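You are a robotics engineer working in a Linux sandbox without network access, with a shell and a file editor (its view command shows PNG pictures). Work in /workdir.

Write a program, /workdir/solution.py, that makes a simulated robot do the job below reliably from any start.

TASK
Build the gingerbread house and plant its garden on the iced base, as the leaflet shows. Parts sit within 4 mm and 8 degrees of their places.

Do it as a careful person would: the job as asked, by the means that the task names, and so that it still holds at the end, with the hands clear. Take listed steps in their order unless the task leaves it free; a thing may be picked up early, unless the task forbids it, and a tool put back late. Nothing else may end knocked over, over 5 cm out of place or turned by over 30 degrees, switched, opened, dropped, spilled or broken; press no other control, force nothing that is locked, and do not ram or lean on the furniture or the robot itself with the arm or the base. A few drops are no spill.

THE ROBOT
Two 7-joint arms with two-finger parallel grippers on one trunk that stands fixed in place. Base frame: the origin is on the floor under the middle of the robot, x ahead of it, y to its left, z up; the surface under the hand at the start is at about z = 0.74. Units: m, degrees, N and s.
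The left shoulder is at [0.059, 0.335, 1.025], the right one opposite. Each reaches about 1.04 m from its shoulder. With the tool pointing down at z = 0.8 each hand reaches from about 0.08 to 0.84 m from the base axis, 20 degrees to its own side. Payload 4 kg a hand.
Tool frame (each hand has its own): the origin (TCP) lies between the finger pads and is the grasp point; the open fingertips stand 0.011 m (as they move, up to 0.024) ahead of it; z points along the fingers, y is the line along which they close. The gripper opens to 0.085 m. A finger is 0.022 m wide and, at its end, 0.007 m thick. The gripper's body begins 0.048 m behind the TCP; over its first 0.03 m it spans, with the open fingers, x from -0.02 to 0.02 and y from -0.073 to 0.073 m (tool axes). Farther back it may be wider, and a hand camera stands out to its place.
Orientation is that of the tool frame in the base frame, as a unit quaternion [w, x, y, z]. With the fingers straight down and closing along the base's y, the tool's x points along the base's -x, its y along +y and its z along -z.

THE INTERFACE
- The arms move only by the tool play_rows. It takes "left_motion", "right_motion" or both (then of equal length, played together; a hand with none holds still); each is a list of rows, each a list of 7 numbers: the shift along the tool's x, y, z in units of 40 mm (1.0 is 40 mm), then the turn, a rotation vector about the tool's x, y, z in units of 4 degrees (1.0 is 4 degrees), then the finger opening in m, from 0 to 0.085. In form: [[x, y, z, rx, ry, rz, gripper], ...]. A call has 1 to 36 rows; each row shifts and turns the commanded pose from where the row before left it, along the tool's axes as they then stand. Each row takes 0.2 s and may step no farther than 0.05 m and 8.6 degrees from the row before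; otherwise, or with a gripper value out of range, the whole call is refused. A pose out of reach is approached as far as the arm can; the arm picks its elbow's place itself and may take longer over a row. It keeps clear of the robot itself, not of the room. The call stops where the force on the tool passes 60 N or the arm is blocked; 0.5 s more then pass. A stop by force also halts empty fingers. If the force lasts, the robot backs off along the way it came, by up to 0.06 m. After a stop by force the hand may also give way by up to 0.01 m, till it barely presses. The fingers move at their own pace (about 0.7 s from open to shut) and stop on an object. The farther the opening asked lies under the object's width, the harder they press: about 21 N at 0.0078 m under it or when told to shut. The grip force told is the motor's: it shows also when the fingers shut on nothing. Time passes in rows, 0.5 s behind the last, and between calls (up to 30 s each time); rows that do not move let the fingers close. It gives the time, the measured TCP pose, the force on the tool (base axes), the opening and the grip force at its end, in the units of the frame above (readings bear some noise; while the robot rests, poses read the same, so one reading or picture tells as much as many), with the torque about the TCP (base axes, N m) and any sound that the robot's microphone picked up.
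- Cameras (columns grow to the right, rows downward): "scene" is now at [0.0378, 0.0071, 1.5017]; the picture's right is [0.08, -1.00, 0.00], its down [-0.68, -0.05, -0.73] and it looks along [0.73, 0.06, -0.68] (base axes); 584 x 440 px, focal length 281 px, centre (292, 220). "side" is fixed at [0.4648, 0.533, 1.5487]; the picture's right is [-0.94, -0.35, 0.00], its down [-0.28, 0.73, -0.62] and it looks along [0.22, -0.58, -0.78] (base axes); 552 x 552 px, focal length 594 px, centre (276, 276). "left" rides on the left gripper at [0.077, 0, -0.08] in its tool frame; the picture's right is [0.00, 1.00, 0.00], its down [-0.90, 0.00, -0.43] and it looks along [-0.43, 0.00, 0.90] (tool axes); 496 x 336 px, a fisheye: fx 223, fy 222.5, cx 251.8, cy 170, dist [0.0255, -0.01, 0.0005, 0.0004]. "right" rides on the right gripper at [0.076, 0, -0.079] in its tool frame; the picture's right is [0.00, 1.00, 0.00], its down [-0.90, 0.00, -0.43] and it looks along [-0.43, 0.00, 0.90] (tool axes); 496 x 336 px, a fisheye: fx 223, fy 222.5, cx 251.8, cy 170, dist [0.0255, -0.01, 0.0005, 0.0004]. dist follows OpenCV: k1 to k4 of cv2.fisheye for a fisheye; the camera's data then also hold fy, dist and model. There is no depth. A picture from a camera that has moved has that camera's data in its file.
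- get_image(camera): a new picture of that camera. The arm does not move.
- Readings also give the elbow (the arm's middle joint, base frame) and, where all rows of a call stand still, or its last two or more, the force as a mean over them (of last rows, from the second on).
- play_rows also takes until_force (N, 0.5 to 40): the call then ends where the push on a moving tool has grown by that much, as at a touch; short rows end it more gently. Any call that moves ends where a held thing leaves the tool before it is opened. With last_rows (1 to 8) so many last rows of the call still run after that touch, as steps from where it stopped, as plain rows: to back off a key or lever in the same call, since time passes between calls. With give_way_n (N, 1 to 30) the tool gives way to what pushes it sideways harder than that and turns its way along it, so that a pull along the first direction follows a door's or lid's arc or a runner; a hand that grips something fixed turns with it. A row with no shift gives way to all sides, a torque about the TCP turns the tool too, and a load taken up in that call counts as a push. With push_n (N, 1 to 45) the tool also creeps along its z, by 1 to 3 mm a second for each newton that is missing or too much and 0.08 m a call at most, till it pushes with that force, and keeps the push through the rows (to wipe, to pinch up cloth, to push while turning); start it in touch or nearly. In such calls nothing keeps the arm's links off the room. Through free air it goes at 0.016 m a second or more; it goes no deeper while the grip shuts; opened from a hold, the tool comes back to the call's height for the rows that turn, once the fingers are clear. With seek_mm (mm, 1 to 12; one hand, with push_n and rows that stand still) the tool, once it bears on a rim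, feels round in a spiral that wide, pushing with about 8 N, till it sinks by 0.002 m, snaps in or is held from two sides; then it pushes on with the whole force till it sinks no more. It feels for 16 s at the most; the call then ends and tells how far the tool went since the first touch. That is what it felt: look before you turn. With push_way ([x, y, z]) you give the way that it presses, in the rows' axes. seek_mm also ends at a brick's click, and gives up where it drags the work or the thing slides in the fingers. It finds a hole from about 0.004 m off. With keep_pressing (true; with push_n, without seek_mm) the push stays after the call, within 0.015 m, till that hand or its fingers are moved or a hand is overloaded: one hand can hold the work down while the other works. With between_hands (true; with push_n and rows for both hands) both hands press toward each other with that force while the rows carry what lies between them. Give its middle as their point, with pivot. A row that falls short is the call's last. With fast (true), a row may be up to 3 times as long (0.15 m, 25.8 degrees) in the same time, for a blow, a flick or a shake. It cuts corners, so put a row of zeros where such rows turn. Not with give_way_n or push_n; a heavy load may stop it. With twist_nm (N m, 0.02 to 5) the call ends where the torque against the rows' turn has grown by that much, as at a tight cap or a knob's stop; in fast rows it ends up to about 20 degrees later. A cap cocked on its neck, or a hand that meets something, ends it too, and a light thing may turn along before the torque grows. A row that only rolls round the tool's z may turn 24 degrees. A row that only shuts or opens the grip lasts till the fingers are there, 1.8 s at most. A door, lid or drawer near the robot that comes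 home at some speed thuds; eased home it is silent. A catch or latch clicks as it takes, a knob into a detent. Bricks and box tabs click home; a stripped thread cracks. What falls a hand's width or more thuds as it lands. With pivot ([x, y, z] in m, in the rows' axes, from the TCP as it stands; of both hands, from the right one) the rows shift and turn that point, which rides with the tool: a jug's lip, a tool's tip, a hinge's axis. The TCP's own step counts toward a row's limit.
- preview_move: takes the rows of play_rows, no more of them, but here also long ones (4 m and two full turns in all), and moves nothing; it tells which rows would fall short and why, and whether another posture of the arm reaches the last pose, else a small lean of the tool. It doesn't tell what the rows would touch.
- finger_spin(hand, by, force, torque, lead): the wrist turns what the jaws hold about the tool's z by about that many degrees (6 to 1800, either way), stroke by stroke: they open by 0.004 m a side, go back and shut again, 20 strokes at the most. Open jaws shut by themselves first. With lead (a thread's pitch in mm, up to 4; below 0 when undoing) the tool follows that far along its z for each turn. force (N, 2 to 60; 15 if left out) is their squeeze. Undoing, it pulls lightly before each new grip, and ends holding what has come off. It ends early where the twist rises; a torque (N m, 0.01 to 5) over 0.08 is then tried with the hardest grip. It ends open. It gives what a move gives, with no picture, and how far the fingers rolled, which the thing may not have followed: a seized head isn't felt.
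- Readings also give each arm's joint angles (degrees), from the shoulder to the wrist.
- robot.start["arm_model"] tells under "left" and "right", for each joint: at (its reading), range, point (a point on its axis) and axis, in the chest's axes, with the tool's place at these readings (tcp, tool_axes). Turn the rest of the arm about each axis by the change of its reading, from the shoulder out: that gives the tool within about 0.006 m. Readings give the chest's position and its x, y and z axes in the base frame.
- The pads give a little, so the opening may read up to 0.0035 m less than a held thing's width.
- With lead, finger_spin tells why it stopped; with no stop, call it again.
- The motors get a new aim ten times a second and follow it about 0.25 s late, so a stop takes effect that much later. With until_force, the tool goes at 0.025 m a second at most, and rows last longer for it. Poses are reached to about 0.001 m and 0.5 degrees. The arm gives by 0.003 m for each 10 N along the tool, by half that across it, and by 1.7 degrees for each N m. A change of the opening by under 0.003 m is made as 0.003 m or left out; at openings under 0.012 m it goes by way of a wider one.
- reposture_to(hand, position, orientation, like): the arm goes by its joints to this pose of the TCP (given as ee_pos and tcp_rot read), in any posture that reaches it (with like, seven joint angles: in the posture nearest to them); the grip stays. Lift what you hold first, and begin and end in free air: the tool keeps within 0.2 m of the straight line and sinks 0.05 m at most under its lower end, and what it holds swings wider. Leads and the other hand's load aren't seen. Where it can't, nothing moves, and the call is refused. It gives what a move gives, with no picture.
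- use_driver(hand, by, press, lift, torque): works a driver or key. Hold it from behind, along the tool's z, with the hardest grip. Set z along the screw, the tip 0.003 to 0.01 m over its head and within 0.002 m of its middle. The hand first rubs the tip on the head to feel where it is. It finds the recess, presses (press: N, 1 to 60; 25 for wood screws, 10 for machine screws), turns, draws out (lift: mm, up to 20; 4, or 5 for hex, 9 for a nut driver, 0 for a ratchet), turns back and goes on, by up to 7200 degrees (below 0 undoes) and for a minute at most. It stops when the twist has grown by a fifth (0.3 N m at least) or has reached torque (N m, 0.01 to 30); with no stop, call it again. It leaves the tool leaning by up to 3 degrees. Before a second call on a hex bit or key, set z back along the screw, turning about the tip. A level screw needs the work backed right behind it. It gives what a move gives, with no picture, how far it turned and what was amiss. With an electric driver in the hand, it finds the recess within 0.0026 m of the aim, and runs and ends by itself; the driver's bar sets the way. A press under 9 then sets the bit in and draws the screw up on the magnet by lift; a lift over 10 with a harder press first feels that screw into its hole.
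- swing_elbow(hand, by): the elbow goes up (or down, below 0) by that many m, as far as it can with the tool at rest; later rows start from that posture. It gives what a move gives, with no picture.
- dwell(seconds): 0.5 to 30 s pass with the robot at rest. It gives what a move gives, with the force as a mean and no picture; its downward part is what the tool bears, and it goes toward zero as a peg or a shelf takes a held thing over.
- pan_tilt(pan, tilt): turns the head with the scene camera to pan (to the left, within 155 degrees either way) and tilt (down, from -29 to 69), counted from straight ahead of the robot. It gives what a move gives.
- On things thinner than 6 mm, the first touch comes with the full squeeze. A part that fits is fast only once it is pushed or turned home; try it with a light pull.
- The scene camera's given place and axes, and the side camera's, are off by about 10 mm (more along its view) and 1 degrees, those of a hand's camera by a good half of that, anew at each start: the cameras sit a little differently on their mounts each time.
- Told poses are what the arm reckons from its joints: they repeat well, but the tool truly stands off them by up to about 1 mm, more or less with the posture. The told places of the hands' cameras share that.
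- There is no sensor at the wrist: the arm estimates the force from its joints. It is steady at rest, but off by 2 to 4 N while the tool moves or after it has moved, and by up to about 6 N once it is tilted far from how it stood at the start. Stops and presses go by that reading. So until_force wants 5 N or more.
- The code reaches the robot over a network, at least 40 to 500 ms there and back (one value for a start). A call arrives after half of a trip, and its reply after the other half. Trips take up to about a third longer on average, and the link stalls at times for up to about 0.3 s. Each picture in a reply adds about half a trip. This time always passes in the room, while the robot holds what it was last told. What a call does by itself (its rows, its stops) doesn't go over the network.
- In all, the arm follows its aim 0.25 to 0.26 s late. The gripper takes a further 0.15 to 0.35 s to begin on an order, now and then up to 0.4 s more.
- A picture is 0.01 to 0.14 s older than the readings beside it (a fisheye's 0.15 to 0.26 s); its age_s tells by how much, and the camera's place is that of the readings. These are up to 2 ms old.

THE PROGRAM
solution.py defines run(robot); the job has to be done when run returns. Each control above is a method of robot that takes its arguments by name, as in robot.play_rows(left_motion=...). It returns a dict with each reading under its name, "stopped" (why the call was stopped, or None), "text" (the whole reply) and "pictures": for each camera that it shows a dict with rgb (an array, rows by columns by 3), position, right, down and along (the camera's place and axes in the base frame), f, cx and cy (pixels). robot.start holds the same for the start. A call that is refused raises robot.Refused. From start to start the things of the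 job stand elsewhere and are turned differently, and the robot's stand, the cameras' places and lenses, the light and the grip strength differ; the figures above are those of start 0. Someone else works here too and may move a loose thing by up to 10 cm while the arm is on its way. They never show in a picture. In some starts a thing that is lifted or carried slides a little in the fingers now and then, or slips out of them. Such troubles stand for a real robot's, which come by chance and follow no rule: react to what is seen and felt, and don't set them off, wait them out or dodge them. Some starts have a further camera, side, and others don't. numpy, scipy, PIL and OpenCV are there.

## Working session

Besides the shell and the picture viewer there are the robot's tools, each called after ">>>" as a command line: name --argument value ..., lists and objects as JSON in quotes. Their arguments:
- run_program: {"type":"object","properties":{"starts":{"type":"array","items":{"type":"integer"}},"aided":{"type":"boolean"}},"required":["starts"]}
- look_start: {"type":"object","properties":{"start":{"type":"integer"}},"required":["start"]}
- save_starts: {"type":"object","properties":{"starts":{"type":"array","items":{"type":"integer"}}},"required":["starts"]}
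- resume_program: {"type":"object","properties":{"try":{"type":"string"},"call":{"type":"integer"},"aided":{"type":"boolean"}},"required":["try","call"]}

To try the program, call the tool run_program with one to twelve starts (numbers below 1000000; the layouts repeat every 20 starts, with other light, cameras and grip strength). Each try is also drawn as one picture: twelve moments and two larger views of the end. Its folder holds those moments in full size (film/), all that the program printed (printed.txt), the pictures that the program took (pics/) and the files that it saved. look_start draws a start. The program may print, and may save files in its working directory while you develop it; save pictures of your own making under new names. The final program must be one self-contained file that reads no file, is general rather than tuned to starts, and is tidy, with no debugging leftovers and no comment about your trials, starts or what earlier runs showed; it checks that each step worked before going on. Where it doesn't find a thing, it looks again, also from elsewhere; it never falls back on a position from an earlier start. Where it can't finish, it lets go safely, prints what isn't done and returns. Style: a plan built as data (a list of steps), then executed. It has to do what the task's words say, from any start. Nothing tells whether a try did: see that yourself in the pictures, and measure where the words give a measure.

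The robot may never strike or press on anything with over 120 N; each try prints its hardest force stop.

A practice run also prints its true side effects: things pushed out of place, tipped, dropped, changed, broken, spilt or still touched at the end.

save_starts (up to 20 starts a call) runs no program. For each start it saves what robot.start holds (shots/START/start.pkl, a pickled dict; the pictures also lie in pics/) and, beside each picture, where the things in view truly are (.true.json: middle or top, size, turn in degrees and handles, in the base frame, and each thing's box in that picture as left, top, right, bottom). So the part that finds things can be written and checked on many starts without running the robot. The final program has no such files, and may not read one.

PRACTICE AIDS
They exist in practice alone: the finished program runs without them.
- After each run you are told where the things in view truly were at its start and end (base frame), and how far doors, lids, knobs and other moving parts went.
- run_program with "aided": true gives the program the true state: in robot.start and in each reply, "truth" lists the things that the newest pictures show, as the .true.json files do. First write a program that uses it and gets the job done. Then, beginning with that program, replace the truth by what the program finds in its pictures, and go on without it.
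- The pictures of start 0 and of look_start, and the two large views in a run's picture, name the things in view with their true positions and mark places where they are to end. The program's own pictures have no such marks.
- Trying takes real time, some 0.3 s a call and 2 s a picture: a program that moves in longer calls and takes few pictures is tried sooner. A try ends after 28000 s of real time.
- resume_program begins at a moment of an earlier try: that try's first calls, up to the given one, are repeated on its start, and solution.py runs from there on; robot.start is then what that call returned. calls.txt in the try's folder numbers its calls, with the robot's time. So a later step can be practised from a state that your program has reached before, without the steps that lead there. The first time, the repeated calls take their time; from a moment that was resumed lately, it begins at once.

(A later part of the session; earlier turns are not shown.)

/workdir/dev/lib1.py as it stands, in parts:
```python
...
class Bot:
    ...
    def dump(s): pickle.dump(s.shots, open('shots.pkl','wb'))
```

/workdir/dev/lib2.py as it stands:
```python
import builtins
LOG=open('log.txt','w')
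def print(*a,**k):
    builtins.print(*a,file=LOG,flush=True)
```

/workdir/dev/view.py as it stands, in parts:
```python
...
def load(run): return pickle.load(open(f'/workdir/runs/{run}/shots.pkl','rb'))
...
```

View /workdir/v/a.png

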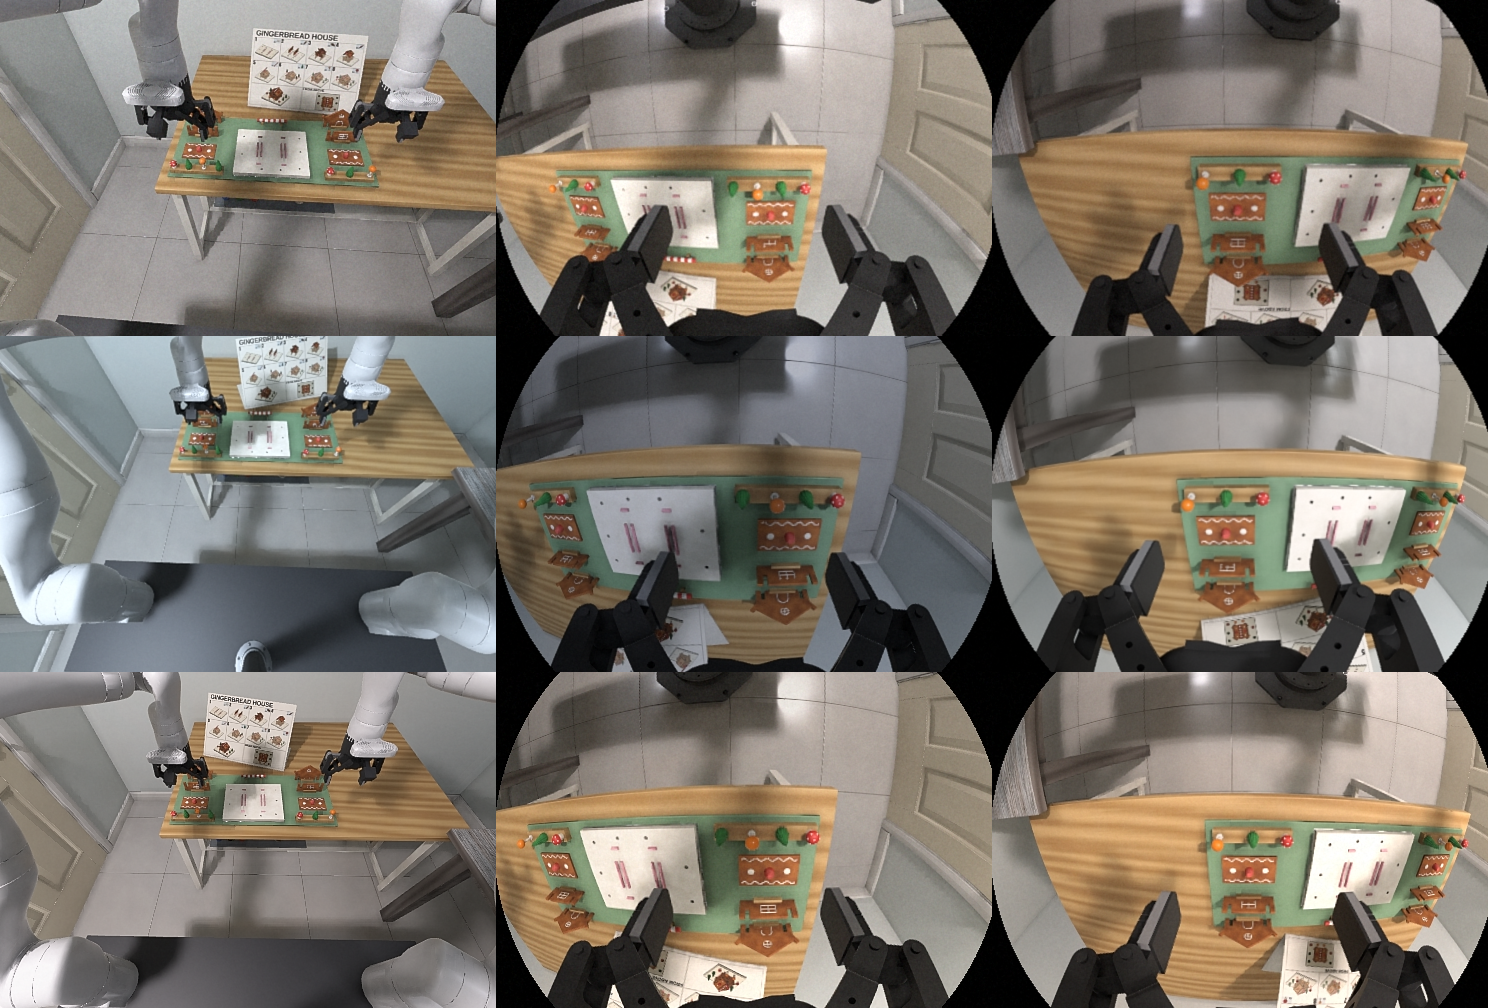

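```bash
cd /workdir; mkdir -p src; cat > src/a_geom.py <<'E'
import math
from dataclasses import dataclass, field

import cv2
import numpy as np
from scipy.optimize import least_squares
from scipy.spatial import ConvexHull
from scipy.spatial.transform import Rotation

MM = 0.001
UP = np.array([0.0, 0.0, 1.0])


class Trouble(Exception):
    """A step cannot be carried on with."""


# ---------------------------------------------------------------- poses (4 x 4 matrices)

def shift(x=0.0, y=0.0, z=0.0):
    pose = np.eye(4)
    pose[:3, 3] = x, y, z
    return pose


def turn(x=0.0, y=0.0, z=0.0):
    """A turn by this rotation vector, in degrees."""
    pose = np.eye(4)
    pose[:3, :3] = cv2.Rodrigues(np.radians([x, y, z], dtype=float))[0]
    return pose


def twist(v):
    """A pose from six numbers: a shift in mm and a rotation vector in degrees."""
    return shift(*(np.asarray(v[:3]) * MM)) @ turn(*v[3:6])


def untwist(pose):
    return np.r_[pose[:3, 3] / MM, Rotation.from_matrix(pose[:3, :3]).as_rotvec(degrees=True)]


def between(a, b):
    """Pose b as seen from pose a."""
    return np.linalg.inv(a) @ b


def carry(pose, points):
    return points @ pose[:3, :3].T + pose[:3, 3]


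def raised(pose, height):
    return shift(z=height) @ pose


def swung(pose, pivot, rotation):
    """The pose turned about a point by a rotation vector (degrees, base axes)."""
    return shift(*pivot) @ turn(*rotation) @ shift(*-pivot) @ pose


def heading(pose):
    return math.degrees(math.atan2(pose[1, 0], pose[0, 0]))


DOWN = turn(y=180)  # fingers down, closing along y, hand camera on the -x side

E
cat > src/d_arm.py <<'E'
# ---------------------------------------------------------------- one arm

class Arm:
    WRIST = 0.31    # from the TCP back to the wrist
    REACH = 0.72    # from the shoulder to the wrist, with a little to spare
    WIDE = 0.085

    def __init__(self, robot, name):
        self.robot, self.name = robot, name
        self.side = 1 if name == "left" else -1
        self.shoulder = np.array([0.059, 0.335 * self.side, 1.025])
        self.mount = np.eye(4)  # how the hand camera sits off its told place
        self.white = np.zeros(2)  # the hand camera's colour cast
        self.read(robot.start)
        self.aim = self.tool
        self.opening = min(self.width, self.WIDE)

    def read(self, reply):
        w, x, y, z = reply[f"{self.name}_tcp_rot"]
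        self.tool = shift(*reply[f"{self.name}_ee_pos"])
        self.tool[:3, :3] = Rotation.from_quat([x, y, z, w]).as_matrix()
        self.width = reply[f"{self.name}_grip_width"]
        self.squeeze = reply[f"{self.name}_grip_force"]
        self.stopped = reply["stopped"]

    def play(self, rows, **options):
        self.read(self.robot.play_rows(**{f"{self.name}_motion": rows}, **options))

    def yaw(self, pose):
        """The hand's heading, counted within the range that its wrist can roll through."""
        return self.side * ((self.side * heading(pose @ DOWN) + 30) % 360 - 30)

    def line(self, start, end, step):
        """Poses from start to end, rolling the way round that the wrist allows."""
        first, last = self.yaw(start), self.yaw(end)
        upright = turn(z=-first) @ start
        lean = untwist(between(upright, turn(z=-last) @ end))[3:]
        way = end[:3, 3] - start[:3, 3]
        count = max(1, math.ceil(max(np.linalg.norm(way) / step,
                                     (abs(last - first) + np.linalg.norm(lean)) / 8)))
        poses = []
        for t in np.arange(1, count + 1) / count:
            pose = turn(z=first + t * (last - first)) @ upright @ turn(*(t * lean))
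            pose[:3, 3] = start[:3, 3] + t * way
            poses.append(pose)
        return poses

    def move(self, *stations, step=0.04, **options):
        """Goes straight through the stations; tells whether the last one was reached."""
        poses = [self.aim]
        for station in stations:
            poses += self.line(poses[-1], station, step)
        rows = [[*map(float, untwist(between(a, b)) / [40, 40, 40, 4, 4, 4]), self.opening]
                for a, b in zip(poses, poses[1:])]
        for first in range(0, len(rows), 36):
            self.play(rows[first:first + 36], **options)
            if self.stopped:
                break
        miss = untwist(between(poses[-1], self.tool))
        arrived = not self.stopped and np.linalg.norm(miss[:3]) < 4 and np.linalg.norm(miss[3:]) < 2
        self.aim = poses[-1] if arrived else self.tool
        return arrived

    def settle(self, pose):
        """Takes out what is left of the sideways error after a move."""
        for _ in range(3):
            miss = (self.tool - pose)[:3, 3]
            if np.hypot(*miss[:2]) < 0.4 * MM:
                break
            self.aim = shift(*(0.7 * miss)) @ self.aim
            self.move(pose)

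    def travel(self, pose, height):
        """Goes up to the height, across, and down to the pose."""
        def above(station):
            lifted = raised(station, max(0.0, height - station[2, 3]))
            out = lifted[:3, 3] - self.WRIST * lifted[:3, 2] - self.shoulder
            span = math.sqrt(max(self.REACH ** 2 - out[2] ** 2, 0.1))
            return shift(*(out[:2] * min(0.0, span / np.hypot(*out[:2]) - 1))) @ lifted

        if not self.move(above(self.aim), above(pose), pose):
            if self.stopped or not self.move(pose):
                raise Trouble(f"the {self.name} arm did not get to {pose[:3, 3].round(3)}")

    def lean_into_reach(self, pose, pivot, axis=None):
        """Leans the pose about a level axis through the pivot, no more than the reach asks."""
        if axis is None:
            axis = np.cross(UP, pivot - self.shoulder)
        for degrees in sorted(np.arange(-30, 30.5, 0.5), key=abs):
            leant = swung(pose, pivot, degrees * axis / np.linalg.norm(axis))
            if np.linalg.norm(leant[:3, 3] - self.WRIST * leant[:3, 2] - self.shoulder) < self.REACH:
                return leant
        raise Trouble(f"{pivot.round(3)} is out of the {self.name} arm's reach")

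    def fingers(self, opening):
        self.opening = float(opening)
        self.play([[0, 0, 0, 0, 0, 0, self.opening]])

    def park(self):
        self.travel(shift(0.48, 0.36 * self.side, 1.0) @ DOWN, 0.95)

    def viewpoint(self, target, distance, yaw=0.0, lean=(0.0, 0.0)):
        """A pose from which the hand camera sees the target clear of the fingers."""
        pose = (shift(*target) @ turn(lean[0] * self.side, lean[1]) @ turn(z=yaw * self.side) @ DOWN
                @ shift(0.17 * distance - 0.077, 0, 0.08 - distance))
        return self.lean_into_reach(pose, target)

E
cat > dev/col.py <<'E'
import pickle
SHOTS=[]
class Rec:
    def __init__(s,r): s.r=r; s.start=r.start; s.Refused=r.Refused; s.last=r.start
    def play_rows(s,**k): s.last=s.r.play_rows(**k); return s.last
def run(robot):
    R=Rec(robot); A={h:Arm(R,h) for h in('left','right')}
    def shot(a,tag,name=None):
        r=robot.get_image(camera=name or a.name); p=dict(r['pictures'][name or a.name]); p.update(tag=tag,cam=name or a.name,tool=a.tool,truth=r.get('truth'),w=a.width); SHOTS.append(p)
    B=shift(0.653,-0.01,0.764); c=B[:3,3]
    KIND={'wall':(45,0,0,6,28),'gable':(68,12,0,6,28),'roof':(31,0,0,17.5,35),'stick':(0,25,23.5,12,26),'tree':(26.5,0,0,22,36),'lolly':(36,-15,12,20,36),'toad':(30,0,0,20.5,36)}
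    ENTRY={'wall':16,'gable':58,'roof':20,'stick':20,'tree':23,'lolly':23,'toad':23}
    def m(x,y,z,yaw=0): return shift(x*MM,y*MM,z*MM)@turn(z=yaw)
    def roof(s): return m(0,0,88.5)@turn(x=-35*s)@m(0,33.5*s,0,90*s)
    P=[('wall','left',m(723,235,748,90),m(0,40,0)),('wall','right',m(723,-255,748,-90),m(0,-40,0)),
       ('gable','right',m(793,-255,748,-90),m(40,0,0,-90)),('gable','left',m(793,235,748,90),m(-40,0,0,90)),
       ('roof','left',m(648,235,748),roof(1)),('roof','right',m(648,-255,748),roof(-1)),
       ('stick','right',m(799,-10,764,-90),m(0,0,95.5,180)),
       ('tree','left',m(568,251,764,-90),m(60,96.5,0,-90)),('tree','right',m(568,-250,764,90),m(60,-97,0,90)),('tree','right',m(568,155,764,90),m(0,-97,0,90)),
       ('lolly','right',m(568,-310,764),m(-78,-30,0)),('lolly','left',m(568,203,764),m(-78,30,0)),
       ('toad','left',m(568,299,764,-90),m(-20,96.5,0,-90)),('toad','right',m(568,-190,764,90),m(-70,-90,0,90))]
    try:
        for a in A.values(): a.park()
        shot(A['left'],'scene','scene')
        for a in A.values():
            for d,yaw,lean in ((.26,0,(0,0)),(.2,0,(0,-25)),(.2,30,(25,0)),(.18,90,(0,0)),(.2,90,(-25,0)),(.2,180,(0,-25)),(.19,180,(0,0)),(.2,230,(20,0)),(.18,270,(0,0)),(.2,270,(-25,0))):
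                a.move(a.viewpoint(c,d,yaw,lean)); shot(a,'cal')
            for x,y in ((-.04,.14),(.09,.14),(.09,.32),(-.04,.32)):
                a.travel(a.viewpoint(c+[x,y*a.side,0],.26),.93); shot(a,'survey')
            a.park()
        prev=None
        for k,h,T,Q in P:
            a=A[h]; z,lean,back,w,op=KIND[k]
            if prev is not None and prev is not a: prev.park()
            prev=a
            G=shift(z=z*MM)@DOWN@turn(y=lean)@shift(z=-back*MM)
            for again in range(3):
                g=a.lean_into_reach(T@G,T[:3,3],T[:3,0]); a.opening=0.06
                side=g[:3,1]*(-1 if g[:3,1]@(T[:3,3]-a.shoulder)>0 else 1)
                a.travel(a.lean_into_reach(shift(*(0.06*side))@raised(g,0.07),T[:3,3]),0.91); shot(a,k+' look1')
                a.move(a.lean_into_reach(raised(g,0.055),T[:3,3])); shot(a,k+' look2')
                a.fingers(op*MM)
                a.move(g,step=0.01); a.settle(g); shot(a,k+' around')
                if k!='roof': break
                x=min([x for x in SHOTS[-1]['truth'] if 'roof' in x['name']],key=lambda x:np.linalg.norm(np.array(x['centre'])-T[:3,3]))
                if np.linalg.norm(np.array(x['centre'][:2])-T[:2,3])<0.002: break
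                T=shift(*x['centre'][:2],0.748)@turn(z=x['yaw'])
            if w<7:
                for i in range(14):
                    a.fingers((10,12.4,16.4,10.4,11.2,13.3,9.2)[i%7]*MM); a.fingers(0.0053)
                    if a.squeeze>2: break
            else: a.fingers((w-2.4)*MM)
            a.move(shift(*(-0.03*g[:3,2]*[1,0,0]))@raised(g,0.03),step=0.006); shot(a,k+' lifted')
            e=B@Q@G
            a.travel(raised(e,ENTRY[k]*MM),0.94); a.settle(raised(e,ENTRY[k]*MM)); shot(a,k+' over')
            a.move(raised(e,-MM),step=0.0015,until_force=6); shot(a,k+' in')
            print(k,h,bool(a.stopped),untwist(between(e,a.tool))[:3].round(1),a.width,a.squeeze)
            a.fingers((w+14)*MM); out=(B@Q)[:3,2]*0.055
            a.move(shift(*out)@a.aim,step=0.015); a.opening=0.06; a.move(a.aim); shot(a,k+' left')
            side=e[:3,1]*(-1 if e[:3,1]@(c-a.shoulder)>0 else 1)
            a.move(raised(a.aim,0.03),shift(*(0.06*side))@raised(a.aim,0.03)); shot(a,k+' left2')
        prev.park()
        for a in A.values():
            a.opening=0.085
            for yaw,lean in ((0,(0,-20)),(0,(-25,0)),(270,(-20,0))):
                a.travel(a.viewpoint(c+[0,0,0.04],.24,yaw,lean),0.95); shot(a,'final')
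            a.park()
    finally:
        for s in SHOTS: s['png']=cv2.imencode('.png',s.pop('rgb'))[1]
        pickle.dump(SHOTS,open('shots.pkl','wb'))
E
cat dev/lib2.py src/a_geom.py src/d_arm.py dev/col.py > solution.py; df -h /workdir | tail -1; python3 - <<'E'
import pickle
S=pickle.load(open('/workdir/runs/006_start0/shots.pkl','rb')); print(type(S[0]['truth']))
E
```

```text
/dev/vda        252G  1.8G   80G   3% /
<class 'list'>
```

>>> run_program --starts '[7]' --aided true

```text
start 7: the program crashed; ended at 34 s after 26 calls; force stops 0; side effects: none; picture: runs/015_start7/film.png
truly, at the start (base frame, m): gingerbread wall middle [0.723, 0.235, 0.773], turned -90.0 degrees; gingerbread gable middle [0.793, 0.235, 0.792], turned -90.0 degrees; gingerbread roof middle [0.648, 0.235, 0.759], turned 0.0 degrees; gingerbread wall middle [0.723, -0.255, 0.773], turned -90.0 degrees; gingerbread gable middle [0.793, -0.255, 0.792], turned -90.0 degrees; gingerbread roof middle [0.648, -0.255, 0.759], turned 0.0 degrees; peppermint stick middle [0.799, -0.01, 0.764], turned 0.0 degrees; sugar tree middle [0.568, 0.155, 0.78], turned -90.0 degrees; sugar tree middle [0.568, 0.251, 0.78], turned -90.0 degrees; sugar tree middle [0.568, -0.25, 0.78], turned -90.0 degrees; orange lollipop middle [0.568, 0.203, 0.78], turned -90.0 degrees; orange lollipop middle [0.568, -0.31, 0.78], turned -90.0 degrees; red toadstool middle [0.568, 0.299, 0.771], turned -90.0 degrees; red toadstool middle [0.568, -0.19, 0.771], turned -90.0 degrees; iced base middle [0.653, -0.01, 0.759], turned -90.0 degrees; green work board middle [0.683, -0.01, 0.752], turned -90.0 degrees
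truly, at the end (base frame, m): gingerbread wall middle [0.723, 0.235, 0.773], turned -90.0 degrees; gingerbread gable middle [0.793, 0.235, 0.792], turned -90.0 degrees; gingerbread roof middle [0.648, 0.235, 0.759], turned 0.0 degrees; gingerbread wall middle [0.723, -0.255, 0.773], turned -90.0 degrees; gingerbread gable middle [0.793, -0.255, 0.792], turned -90.0 degrees; gingerbread roof middle [0.648, -0.255, 0.759], turned 0.0 degrees; peppermint stick middle [0.799, -0.01, 0.764], turned 0.0 degrees; sugar tree middle [0.568, 0.155, 0.78], turned -90.0 degrees; sugar tree middle [0.568, 0.251, 0.78], turned -90.0 degrees; sugar tree middle [0.568, -0.25, 0.78], turned -90.0 degrees; orange lollipop middle [0.568, 0.203, 0.78], turned -90.0 degrees; orange lollipop middle [0.568, -0.31, 0.78], turned -90.0 degrees; red toadstool middle [0.568, 0.299, 0.771], turned -90.0 degrees; red toadstool middle [0.568, -0.19, 0.771], turned -90.0 degrees; iced base middle [0.653, -0.01, 0.759], turned -90.0 degrees; green work board middle [0.683, -0.01, 0.752], turned -90.0 degrees
Traceback (most recent call last):
  File "solution.py", line 205, in run
    a.travel(a.viewpoint(c+[x,y*a.side,0],.26),.93); shot(a,'survey')
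    ~~~~~~~~^^^^^^^^^^^^^^^^^^^^^^^^^^^^^^^^^^^^^^^
  File "solution.py", line 152, in travel
    raise Trouble(f"the {self.name} arm did not get to {pose[:3, 3].round(3)}")
<run_path>.Trouble: the left arm did not get to [0.646 0.13  0.944]
```

```bash
cd /workdir; ls; ls src dev runs; cat src/a_geom.py src/d_arm.py
```

```text
dev
pics
runs
shots
solution.py
src
start0
truth_all.txt
v
dev:
ba1.py
cal3_left.npy
cal3_right.npy
col.py
e1.py
e10.py
e11.py
e2.py
e3.py
e4.py
e5.py
e6.py
e7.py
e8.py
e9.py
g1.py
g2.py
lib0.py
lib1.py
lib2.py
res.py
surv.py
trav.py
view.py

runs:
002_start0
003_start0
004_start3
005_start1
006_start0
007_start0
008_start0
008_start1
008_start2
008_start3
008_start4
008_start5
009_start4
009_start5
009_start6
009_start7
009_start8
009_start9
010_start4
010_start5
010_start8
011_start2
011_start4
011_start5
012_start5
013_start10
013_start11
013_start12
013_start13
013_start14
013_start15
013_start4
013_start5
014_start16
014_start17
014_start18
014_start19
014_start25
014_start29
015_start7

src:
a_geom.py
d_arm.py
import math
from dataclasses import dataclass, field

import cv2
import numpy as np
from scipy.optimize import least_squares
from scipy.spatial import ConvexHull
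from scipy.spatial.transform import Rotation

MM = 0.001
UP = np.array([0.0, 0.0, 1.0])


class Trouble(Exception):
    """A step cannot be carried on with."""


# ---------------------------------------------------------------- poses (4 x 4 matrices)

def shift(x=0.0, y=0.0, z=0.0):
    pose = np.eye(4)
    pose[:3, 3] = x, y, z
    return pose


def turn(x=0.0, y=0.0, z=0.0):
    """A turn by this rotation vector, in degrees."""
    pose = np.eye(4)
    pose[:3, :3] = cv2.Rodrigues(np.radians([x, y, z], dtype=float))[0]
    return pose


def twist(v):
    """A pose from six numbers: a shift in mm and a rotation vector in degrees."""
    return shift(*(np.asarray(v[:3]) * MM)) @ turn(*v[3:6])


def untwist(pose):
    return np.r_[pose[:3, 3] / MM, Rotation.from_matrix(pose[:3, :3]).as_rotvec(degrees=True)]


def between(a, b):
    """Pose b as seen from pose a."""
    return np.linalg.inv(a) @ b


def carry(pose, points):
    return points @ pose[:3, :3].T + pose[:3, 3]


def raised(pose, height):
    return shift(z=height) @ pose


def swung(pose, pivot, rotation):
    """The pose turned about a point by a rotation vector (degrees, base axes)."""
    return shift(*pivot) @ turn(*rotation) @ shift(*-pivot) @ pose


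def heading(pose):
    return math.degrees(math.atan2(pose[1, 0], pose[0, 0]))


DOWN = turn(y=180)  # fingers down, closing along y, hand camera on the -x side

# ---------------------------------------------------------------- one arm

class Arm:
    WRIST = 0.31    # from the TCP back to the wrist
    REACH = 0.72    # from the shoulder to the wrist, with a little to spare
    WIDE = 0.085

    def __init__(self, robot, name):
        self.robot, self.name = robot, name
        self.side = 1 if name == "left" else -1
        self.shoulder = np.array([0.059, 0.335 * self.side, 1.025])
        self.mount = np.eye(4)  # how the hand camera sits off its told place
        self.white = np.zeros(2)  # the hand camera's colour cast
        self.read(robot.start)
        self.aim = self.tool
        self.opening = min(self.width, self.WIDE)

    def read(self, reply):
        w, x, y, z = reply[f"{self.name}_tcp_rot"]
        self.tool = shift(*reply[f"{self.name}_ee_pos"])
        self.tool[:3, :3] = Rotation.from_quat([x, y, z, w]).as_matrix()
        self.width = reply[f"{self.name}_grip_width"]
        self.squeeze = reply[f"{self.name}_grip_force"]
        self.stopped = reply["stopped"]

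    def play(self, rows, **options):
        self.read(self.robot.play_rows(**{f"{self.name}_motion": rows}, **options))

    def yaw(self, pose):
        """The hand's heading, counted within the range that its wrist can roll through."""
        return self.side * ((self.side * heading(pose @ DOWN) + 30) % 360 - 30)

    def line(self, start, end, step):
        """Poses from start to end, rolling the way round that the wrist allows."""
        first, last = self.yaw(start), self.yaw(end)
        upright = turn(z=-first) @ start
        lean = untwist(between(upright, turn(z=-last) @ end))[3:]
        way = end[:3, 3] - start[:3, 3]
        count = max(1, math.ceil(max(np.linalg.norm(way) / step,
                                     (abs(last - first) + np.linalg.norm(lean)) / 8)))
        poses = []
        for t in np.arange(1, count + 1) / count:
            pose = turn(z=first + t * (last - first)) @ upright @ turn(*(t * lean))
            pose[:3, 3] = start[:3, 3] + t * way
            poses.append(pose)
        return poses

    def move(self, *stations, step=0.04, **options):
        """Goes straight through the stations; tells whether the last one was reached."""
        poses = [self.aim]
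        for station in stations:
            poses += self.line(poses[-1], station, step)
        rows = [[*map(float, untwist(between(a, b)) / [40, 40, 40, 4, 4, 4]), self.opening]
                for a, b in zip(poses, poses[1:])]
        for first in range(0, len(rows), 36):
            self.play(rows[first:first + 36], **options)
            if self.stopped:
                break
        miss = untwist(between(poses[-1], self.tool))
        arrived = not self.stopped and np.linalg.norm(miss[:3]) < 4 and np.linalg.norm(miss[3:]) < 2
        self.aim = poses[-1] if arrived else self.tool
        return arrived

    def settle(self, pose):
        """Takes out what is left of the sideways error after a move."""
        for _ in range(3):
            miss = (self.tool - pose)[:3, 3]
            if np.hypot(*miss[:2]) < 0.4 * MM:
                break
            self.aim = shift(*(0.7 * miss)) @ self.aim
            self.move(pose)

    def travel(self, pose, height):
        """Goes up to the height, across, and down to the pose."""
        def above(station):
            lifted = raised(station, max(0.0, height - station[2, 3]))
            out = lifted[:3, 3] - self.WRIST * lifted[:3, 2] - self.shoulder
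            span = math.sqrt(max(self.REACH ** 2 - out[2] ** 2, 0.1))
            return shift(*(out[:2] * min(0.0, span / np.hypot(*out[:2]) - 1))) @ lifted

        if not self.move(above(self.aim), above(pose), pose):
            if self.stopped or not self.move(pose):
                raise Trouble(f"the {self.name} arm did not get to {pose[:3, 3].round(3)}")

    def lean_into_reach(self, pose, pivot, axis=None):
        """Leans the pose about a level axis through the pivot, no more than the reach asks."""
        if axis is None:
            axis = np.cross(UP, pivot - self.shoulder)
        for degrees in sorted(np.arange(-30, 30.5, 0.5), key=abs):
            leant = swung(pose, pivot, degrees * axis / np.linalg.norm(axis))
            if np.linalg.norm(leant[:3, 3] - self.WRIST * leant[:3, 2] - self.shoulder) < self.REACH:
                return leant
        raise Trouble(f"{pivot.round(3)} is out of the {self.name} arm's reach")

    def fingers(self, opening):
        self.opening = float(opening)
        self.play([[0, 0, 0, 0, 0, 0, self.opening]])

    def park(self):
        self.travel(shift(0.48, 0.36 * self.side, 1.0) @ DOWN, 0.95)

    def viewpoint(self, target, distance, yaw=0.0, lean=(0.0, 0.0)):
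        """A pose from which the hand camera sees the target clear of the fingers."""
        pose = (shift(*target) @ turn(lean[0] * self.side, lean[1]) @ turn(z=yaw * self.side) @ DOWN
                @ shift(0.17 * distance - 0.077, 0, 0.08 - distance))
        return self.lean_into_reach(pose, target)
```

```bash
cd /workdir; cat dev/lib2.py dev/col.py; ls runs/015_start7; tail -20 runs/015_start7/calls.txt | cut -c1-400; cat runs/015_start7/log.txt | tail -20
```

```text
import builtins
LOG=open('log.txt','w')
def print(*a,**k):
    builtins.print(*a,file=LOG,flush=True)
import pickle
SHOTS=[]
class Rec:
    def __init__(s,r): s.r=r; s.start=r.start; s.Refused=r.Refused; s.last=r.start
    def play_rows(s,**k): s.last=s.r.play_rows(**k); return s.last
def run(robot):
    R=Rec(robot); A={h:Arm(R,h) for h in('left','right')}
    def shot(a,tag,name=None):
        r=robot.get_image(camera=name or a.name); p=dict(r['pictures'][name or a.name]); p.update(tag=tag,cam=name or a.name,tool=a.tool,truth=r.get('truth'),w=a.width); SHOTS.append(p)
    B=shift(0.653,-0.01,0.764); c=B[:3,3]
    KIND={'wall':(45,0,0,6,28),'gable':(68,12,0,6,28),'roof':(31,0,0,17.5,35),'stick':(0,25,23.5,12,26),'tree':(26.5,0,0,22,36),'lolly':(36,-15,12,20,36),'toad':(30,0,0,20.5,36)}
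    ENTRY={'wall':16,'gable':58,'roof':20,'stick':20,'tree':23,'lolly':23,'toad':23}
    def m(x,y,z,yaw=0): return shift(x*MM,y*MM,z*MM)@turn(z=yaw)
    def roof(s): return m(0,0,88.5)@turn(x=-35*s)@m(0,33.5*s,0,90*s)
    P=[('wall','left',m(723,235,748,90),m(0,40,0)),('wall','right',m(723,-255,748,-90),m(0,-40,0)),
       ('gable','right',m(793,-255,748,-90),m(40,0,0,-90)),('gable','left',m(793,235,748,90),m(-40,0,0,90)),
       ('roof','left',m(648,235,748),roof(1)),('roof','right',m(648,-255,748),roof(-1)),
       ('stick','right',m(799,-10,764,-90),m(0,0,95.5,180)),
       ('tree','left',m(568,251,764,-90),m(60,96.5,0,-90)),('tree','right',m(568,-250,764,90),m(60,-97,0,90)),('tree','right',m(568,155,764,90),m(0,-97,0,90)),
       ('lolly','right',m(568,-310,764),m(-78,-30,0)),('lolly','left',m(568,203,764),m(-78,30,0)),
       ('toad','left',m(568,299,764,-90),m(-20,96.5,0,-90)),('toad','right',m(568,-190,764,90),m(-70,-90,0,90))]
    try:
        for a in A.values(): a.park()
        shot(A['left'],'scene','scene')
        for a in A.values():
            for d,yaw,lean in ((.26,0,(0,0)),(.2,0,(0,-25)),(.2,30,(25,0)),(.18,90,(0,0)),(.2,90,(-25,0)),(.2,180,(0,-25)),(.19,180,(0,0)),(.2,230,(20,0)),(.18,270,(0,0)),(.2,270,(-25,0))):
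                a.move(a.viewpoint(c,d,yaw,lean)); shot(a,'cal')
            for x,y in ((-.04,.14),(.09,.14),(.09,.32),(-.04,.32)):
                a.travel(a.viewpoint(c+[x,y*a.side,0],.26),.93); shot(a,'survey')
            a.park()
        prev=None
        for k,h,T,Q in P:
            a=A[h]; z,lean,back,w,op=KIND[k]
            if prev is not None and prev is not a: prev.park()
            prev=a
            G=shift(z=z*MM)@DOWN@turn(y=lean)@shift(z=-back*MM)
            for again in range(3):
                g=a.lean_into_reach(T@G,T[:3,3],T[:3,0]); a.opening=0.06
                side=g[:3,1]*(-1 if g[:3,1]@(T[:3,3]-a.shoulder)>0 else 1)
                a.travel(a.lean_into_reach(shift(*(0.06*side))@raised(g,0.07),T[:3,3]),0.91); shot(a,k+' look1')
                a.move(a.lean_into_reach(raised(g,0.055),T[:3,3])); shot(a,k+' look2')
                a.fingers(op*MM)
                a.move(g,step=0.01); a.settle(g); shot(a,k+' around')
                if k!='roof': break
                x=min([x for x in SHOTS[-1]['truth'] if 'roof' in x['name']],key=lambda x:np.linalg.norm(np.array(x['centre'])-T[:3,3]))
                if np.linalg.norm(np.array(x['centre'][:2])-T[:2,3])<0.002: break
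                T=shift(*x['centre'][:2],0.748)@turn(z=x['yaw'])
            if w<7:
                for i in range(14):
                    a.fingers((10,12.4,16.4,10.4,11.2,13.3,9.2)[i%7]*MM); a.fingers(0.0053)
                    if a.squeeze>2: break
            else: a.fingers((w-2.4)*MM)
            a.move(shift(*(-0.03*g[:3,2]*[1,0,0]))@raised(g,0.03),step=0.006); shot(a,k+' lifted')
            e=B@Q@G
            a.travel(raised(e,ENTRY[k]*MM),0.94); a.settle(raised(e,ENTRY[k]*MM)); shot(a,k+' over')
            a.move(raised(e,-MM),step=0.0015,until_force=6); shot(a,k+' in')
            print(k,h,bool(a.stopped),untwist(between(e,a.tool))[:3].round(1),a.width,a.squeeze)
            a.fingers((w+14)*MM); out=(B@Q)[:3,2]*0.055
            a.move(shift(*out)@a.aim,step=0.015); a.opening=0.06; a.move(a.aim); shot(a,k+' left')
            side=e[:3,1]*(-1 if e[:3,1]@(c-a.shoulder)>0 else 1)
            a.move(raised(a.aim,0.03),shift(*(0.06*side))@raised(a.aim,0.03)); shot(a,k+' left2')
        prev.park()
        for a in A.values():
            a.opening=0.085
            for yaw,lean in ((0,(0,-20)),(0,(-25,0)),(270,(-20,0))):
                a.travel(a.viewpoint(c+[0,0,0.04],.24,yaw,lean),0.95); shot(a,'final')
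            a.park()
    finally:
        for s in SHOTS: s['png']=cv2.imencode('.png',s.pop('rgb'))[1]
        pickle.dump(SHOTS,open('shots.pkl','wb'))
calls.txt
film
film.png
log.txt
pics
printed.txt
shots.pkl
solution.py
7 9.1 s get_image
8 11.0 s play_rows
9 11.1 s get_image
10 14.0 s play_rows
11 14.1 s get_image
12 15.7 s play_rows
13 15.8 s get_image
14 18.8 s play_rows
15 18.9 s get_image
16 20.4 s play_rows
17 20.5 s get_image
18 23.0 s play_rows
19 23.1 s get_image
20 25.3 s play_rows
21 25.4 s get_image
22 27.0 s play_rows
23 27.1 s get_image
24 29.4 s play_rows
25 33.6 s play_rows
26 34.4 s play_rows
```

```bash
cd /workdir; cat runs/015_start7/printed.txt | tail; cat dev/view.py; cat dev/ba1.py; cat dev/trav.py
```

```text
  File "<frozen runpy>", line 203, in _run_module_as_main
  File "<frozen runpy>", line 88, in _run_code
  File "solution.py", line 205, in run
    a.travel(a.viewpoint(c+[x,y*a.side,0],.26),.93); shot(a,'survey')
    ~~~~~~~~^^^^^^^^^^^^^^^^^^^^^^^^^^^^^^^^^^^^^^^
  File "solution.py", line 152, in travel
    raise Trouble(f"the {self.name} arm did not get to {pose[:3, 3].round(3)}")
<run_path>.Trouble: the left arm did not get to [0.646 0.13  0.944]
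import pickle, numpy as np, cv2
def project(pic, P):
    P=np.atleast_2d(P)-pic['position']
    X=P@pic['right'];Y=P@pic['down'];Z=P@pic['along']
    if pic.get('model')=='fisheye':
        r=np.hypot(X,Y); th=np.arctan2(r,Z); k=pic['dist']; t2=th*th
        td=th*(1+t2*(k[0]+t2*(k[1]+t2*(k[2]+t2*k[3])))); s=td/np.maximum(r,1e-12)
        return np.c_[pic['cx']+pic['f']*X*s, pic['cy']+pic['fy']*Y*s]
    return np.c_[pic['cx']+pic['f']*X/Z, pic['cy']+pic['f']*Y/Z]
def rays(pic, uv):
    uv=np.atleast_2d(np.array(uv,float))
    x=(uv[:,0]-pic['cx'])/pic['f']; y=(uv[:,1]-pic['cy'])/pic.get('fy',pic['f'])
    if pic.get('model')=='fisheye':
        td=np.hypot(x,y); th=td.copy(); k=pic['dist']
        for _ in range(8):
            t2=th*th; th=td/(1+t2*(k[0]+t2*(k[1]+t2*(k[2]+t2*k[3]))))
        s=np.sin(th)/np.maximum(td,1e-12); v=np.c_[x*s,y*s,np.cos(th)]
    else:
        v=np.c_[x,y,np.ones_like(x)]; v/=np.linalg.norm(v,axis=1)[:,None]
    return v@np.array([pic['right'],pic['down'],pic['along']])
def rectify(pic, o, u, v, w, h, res):
    """o: top-left point; u: picture right, v: picture down"""
    a,b=np.meshgrid(np.arange(int(w/res))*res,np.arange(int(h/res))*res)
    P=np.array(o)+a[...,None]*np.array(u)+b[...,None]*np.array(v)
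    uv=project(pic,P.reshape(-1,3)).reshape(a.shape+(2,)).astype(np.float32)
    return cv2.remap(pic['rgb'],uv[...,0],uv[...,1],cv2.INTER_CUBIC)
def save(name,im): cv2.imwrite('/workdir/v/'+name,im[:,:,::-1] if im.ndim==3 else im)
def up(im,k): return cv2.resize(im,None,fx=k,fy=k,interpolation=cv2.INTER_CUBIC)
def load(run): return pickle.load(open(f'/workdir/runs/{run}/shots.pkl','rb'))
def grid(ims,n):
    H=max(i.shape[0] for i in ims);W=max(i.shape[1] for i in ims)
    ims=[np.pad(i,((0,H-i.shape[0]),(0,W-i.shape[1]),(0,0))) for i in ims]
    while len(ims)%n: ims.append(np.zeros_like(ims[0]))
    return np.vstack([np.hstack(ims[i:i+n]) for i in range(0,len(ims),n)])
def tri(obs):
    A=np.zeros((3,3));b=np.zeros(3)
    for pic,uv in obs:
        d=rays(pic,uv)[0];M=np.eye(3)-np.outer(d,d);A+=M;b+=M@pic['position']
    return np.linalg.solve(A,b)
def onz(pic,uv,z):
    d=rays(pic,uv); return pic['position']+d*((z-pic['position'][2])/d[:,2])[:,None]
from view import *
from scipy.spatial.transform import Rotation as Rot
from scipy.optimize import least_squares
S=load('004_start3')
H0=np.array([[0.713,0.087],[0.633,0.087],[0.713,-0.107],[0.653,-0.107],[0.583,-0.100],[0.575,0.02],[0.575,-0.04]])
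def corr(pic,x):
    M=np.array([pic['right'],pic['down'],pic['along']]).T
    u,_,vt=np.linalg.svd(M);M=u@vt
    q=dict(pic); q['position']=pic['position']+M@x[:3]; N=M@Rot.from_rotvec(x[3:6]).as_matrix()
    q['right'],q['down'],q['along']=N.T; return q
def holes(pic,H,z):
    out=[]
    for k,h in enumerate(H):
        uv=project(pic,[*h,z])[0]
        if not(10<uv[0]<486 and 8<uv[1]<328): continue
        res=0.0002;w=0.03
        im=rectify(pic,[h[0]+w/2,h[1]+w/2,z],[0,-1,0],[-1,0,0],w,w,res).astype(float).mean(2)
        bg=np.percentile(im,70)
        m=(im<bg*0.68).astype(np.uint8)
        n,l,st,c=cv2.connectedComponentsWithStats(m)
        for j in range(1,n):
            x,y,ww,hh,a=st[j]
            if 22<ww<45 and 22<hh<45 and a>0.68*ww*hh and x>0 and y>0 and x+ww<149 and y+hh<149:
                P=[h[0]+w/2-c[j][1]*res,h[1]+w/2-c[j][0]*res,z]
                out.append((k,project(pic,P)[0],2*np.sqrt(a/np.pi)*res)); break
    return out
if __name__=='__main__':
  for cam,idx in (('left',list(range(0,24))),('right',list(range(32,56)))):
    obs=[(i,k,uv,d) for i in idx for k,uv,d in holes(S[i],H0,0.763)]
    print(len(obs),np.median([o[3] for o in obs]))
    def f(x):
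        H=x[7:].reshape(-1,2);P={i:corr(S[i],x[:6]) for i in idx}
        return np.concatenate([project(P[i],[*H[k],x[6]])[0]-uv for i,k,uv,d in obs])
    r=least_squares(f,np.r_[np.zeros(6),0.763,H0.ravel()],loss='soft_l1',f_scale=0.5,x_scale=0.001)
    x=r.x; print(cam,np.round(x[:3]*1000,2),np.round(np.degrees(x[3:6]),2),x[6],np.sqrt(np.mean(r.fun**2)))
    print(np.round((x[7:].reshape(-1,2)-[0.653,-0.01])*1000,2).tolist())
    e=r.fun.reshape(-1,2)
    print([ (i,np.round(np.mean([e[j] for j,o in enumerate(obs) if o[0]==i],0),2).tolist()) for i in idx if any(o[0]==i for o in obs)])
    np.save(f'cal3_{cam}.npy',x)
B=V(0.653,-0.01,0.764); SG={'left':1,'right':-1}; yaw={'left':0,'right':0}
def travel(b,h,p,R,y,z=0.91,g=None):
    c,C=b.cmd[h]; sh=V(0.059,0.335*SG[h],0)
    def lift(q):
        q=V(q[0],q[1],max(z,q[2])); d=(q-sh)[:2]; n=np.linalg.norm(d)
        if n>0.68: q[:2]=sh[:2]+d*0.68/n
        return q
    a,e=lift(c),lift(p); via=[(a,C)]
    k=int(abs(y-yaw[h])//100)
    for i in range(k):
        t=(i+1)/(k+1); via.append((a+(e-a)*t,down(yaw[h]+(y-yaw[h])*t)))
    via.append((e,R)); yaw[h]=y
    b.go(h,p,R,via=via,g=g,tag='travel')
def park(b,h): travel(b,h,V(0.48,SG[h]*0.36,1.0),down(0),0)
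def near(b,p):
    t=[x for x in b.last.get('truth',{}).get('things',[]) if 'board' not in x['name']] if isinstance(b.last.get('truth'),dict) else b.last.get('truth')
    x=min(t,key=lambda x:np.linalg.norm(V(*x['centre'])[:2]-p[:2])); return x['name'],x['centre'],x['yaw'],x['tilt']
def run(robot):
    b = Bot(robot)
    try: job(b)
    finally: b.dump()
```

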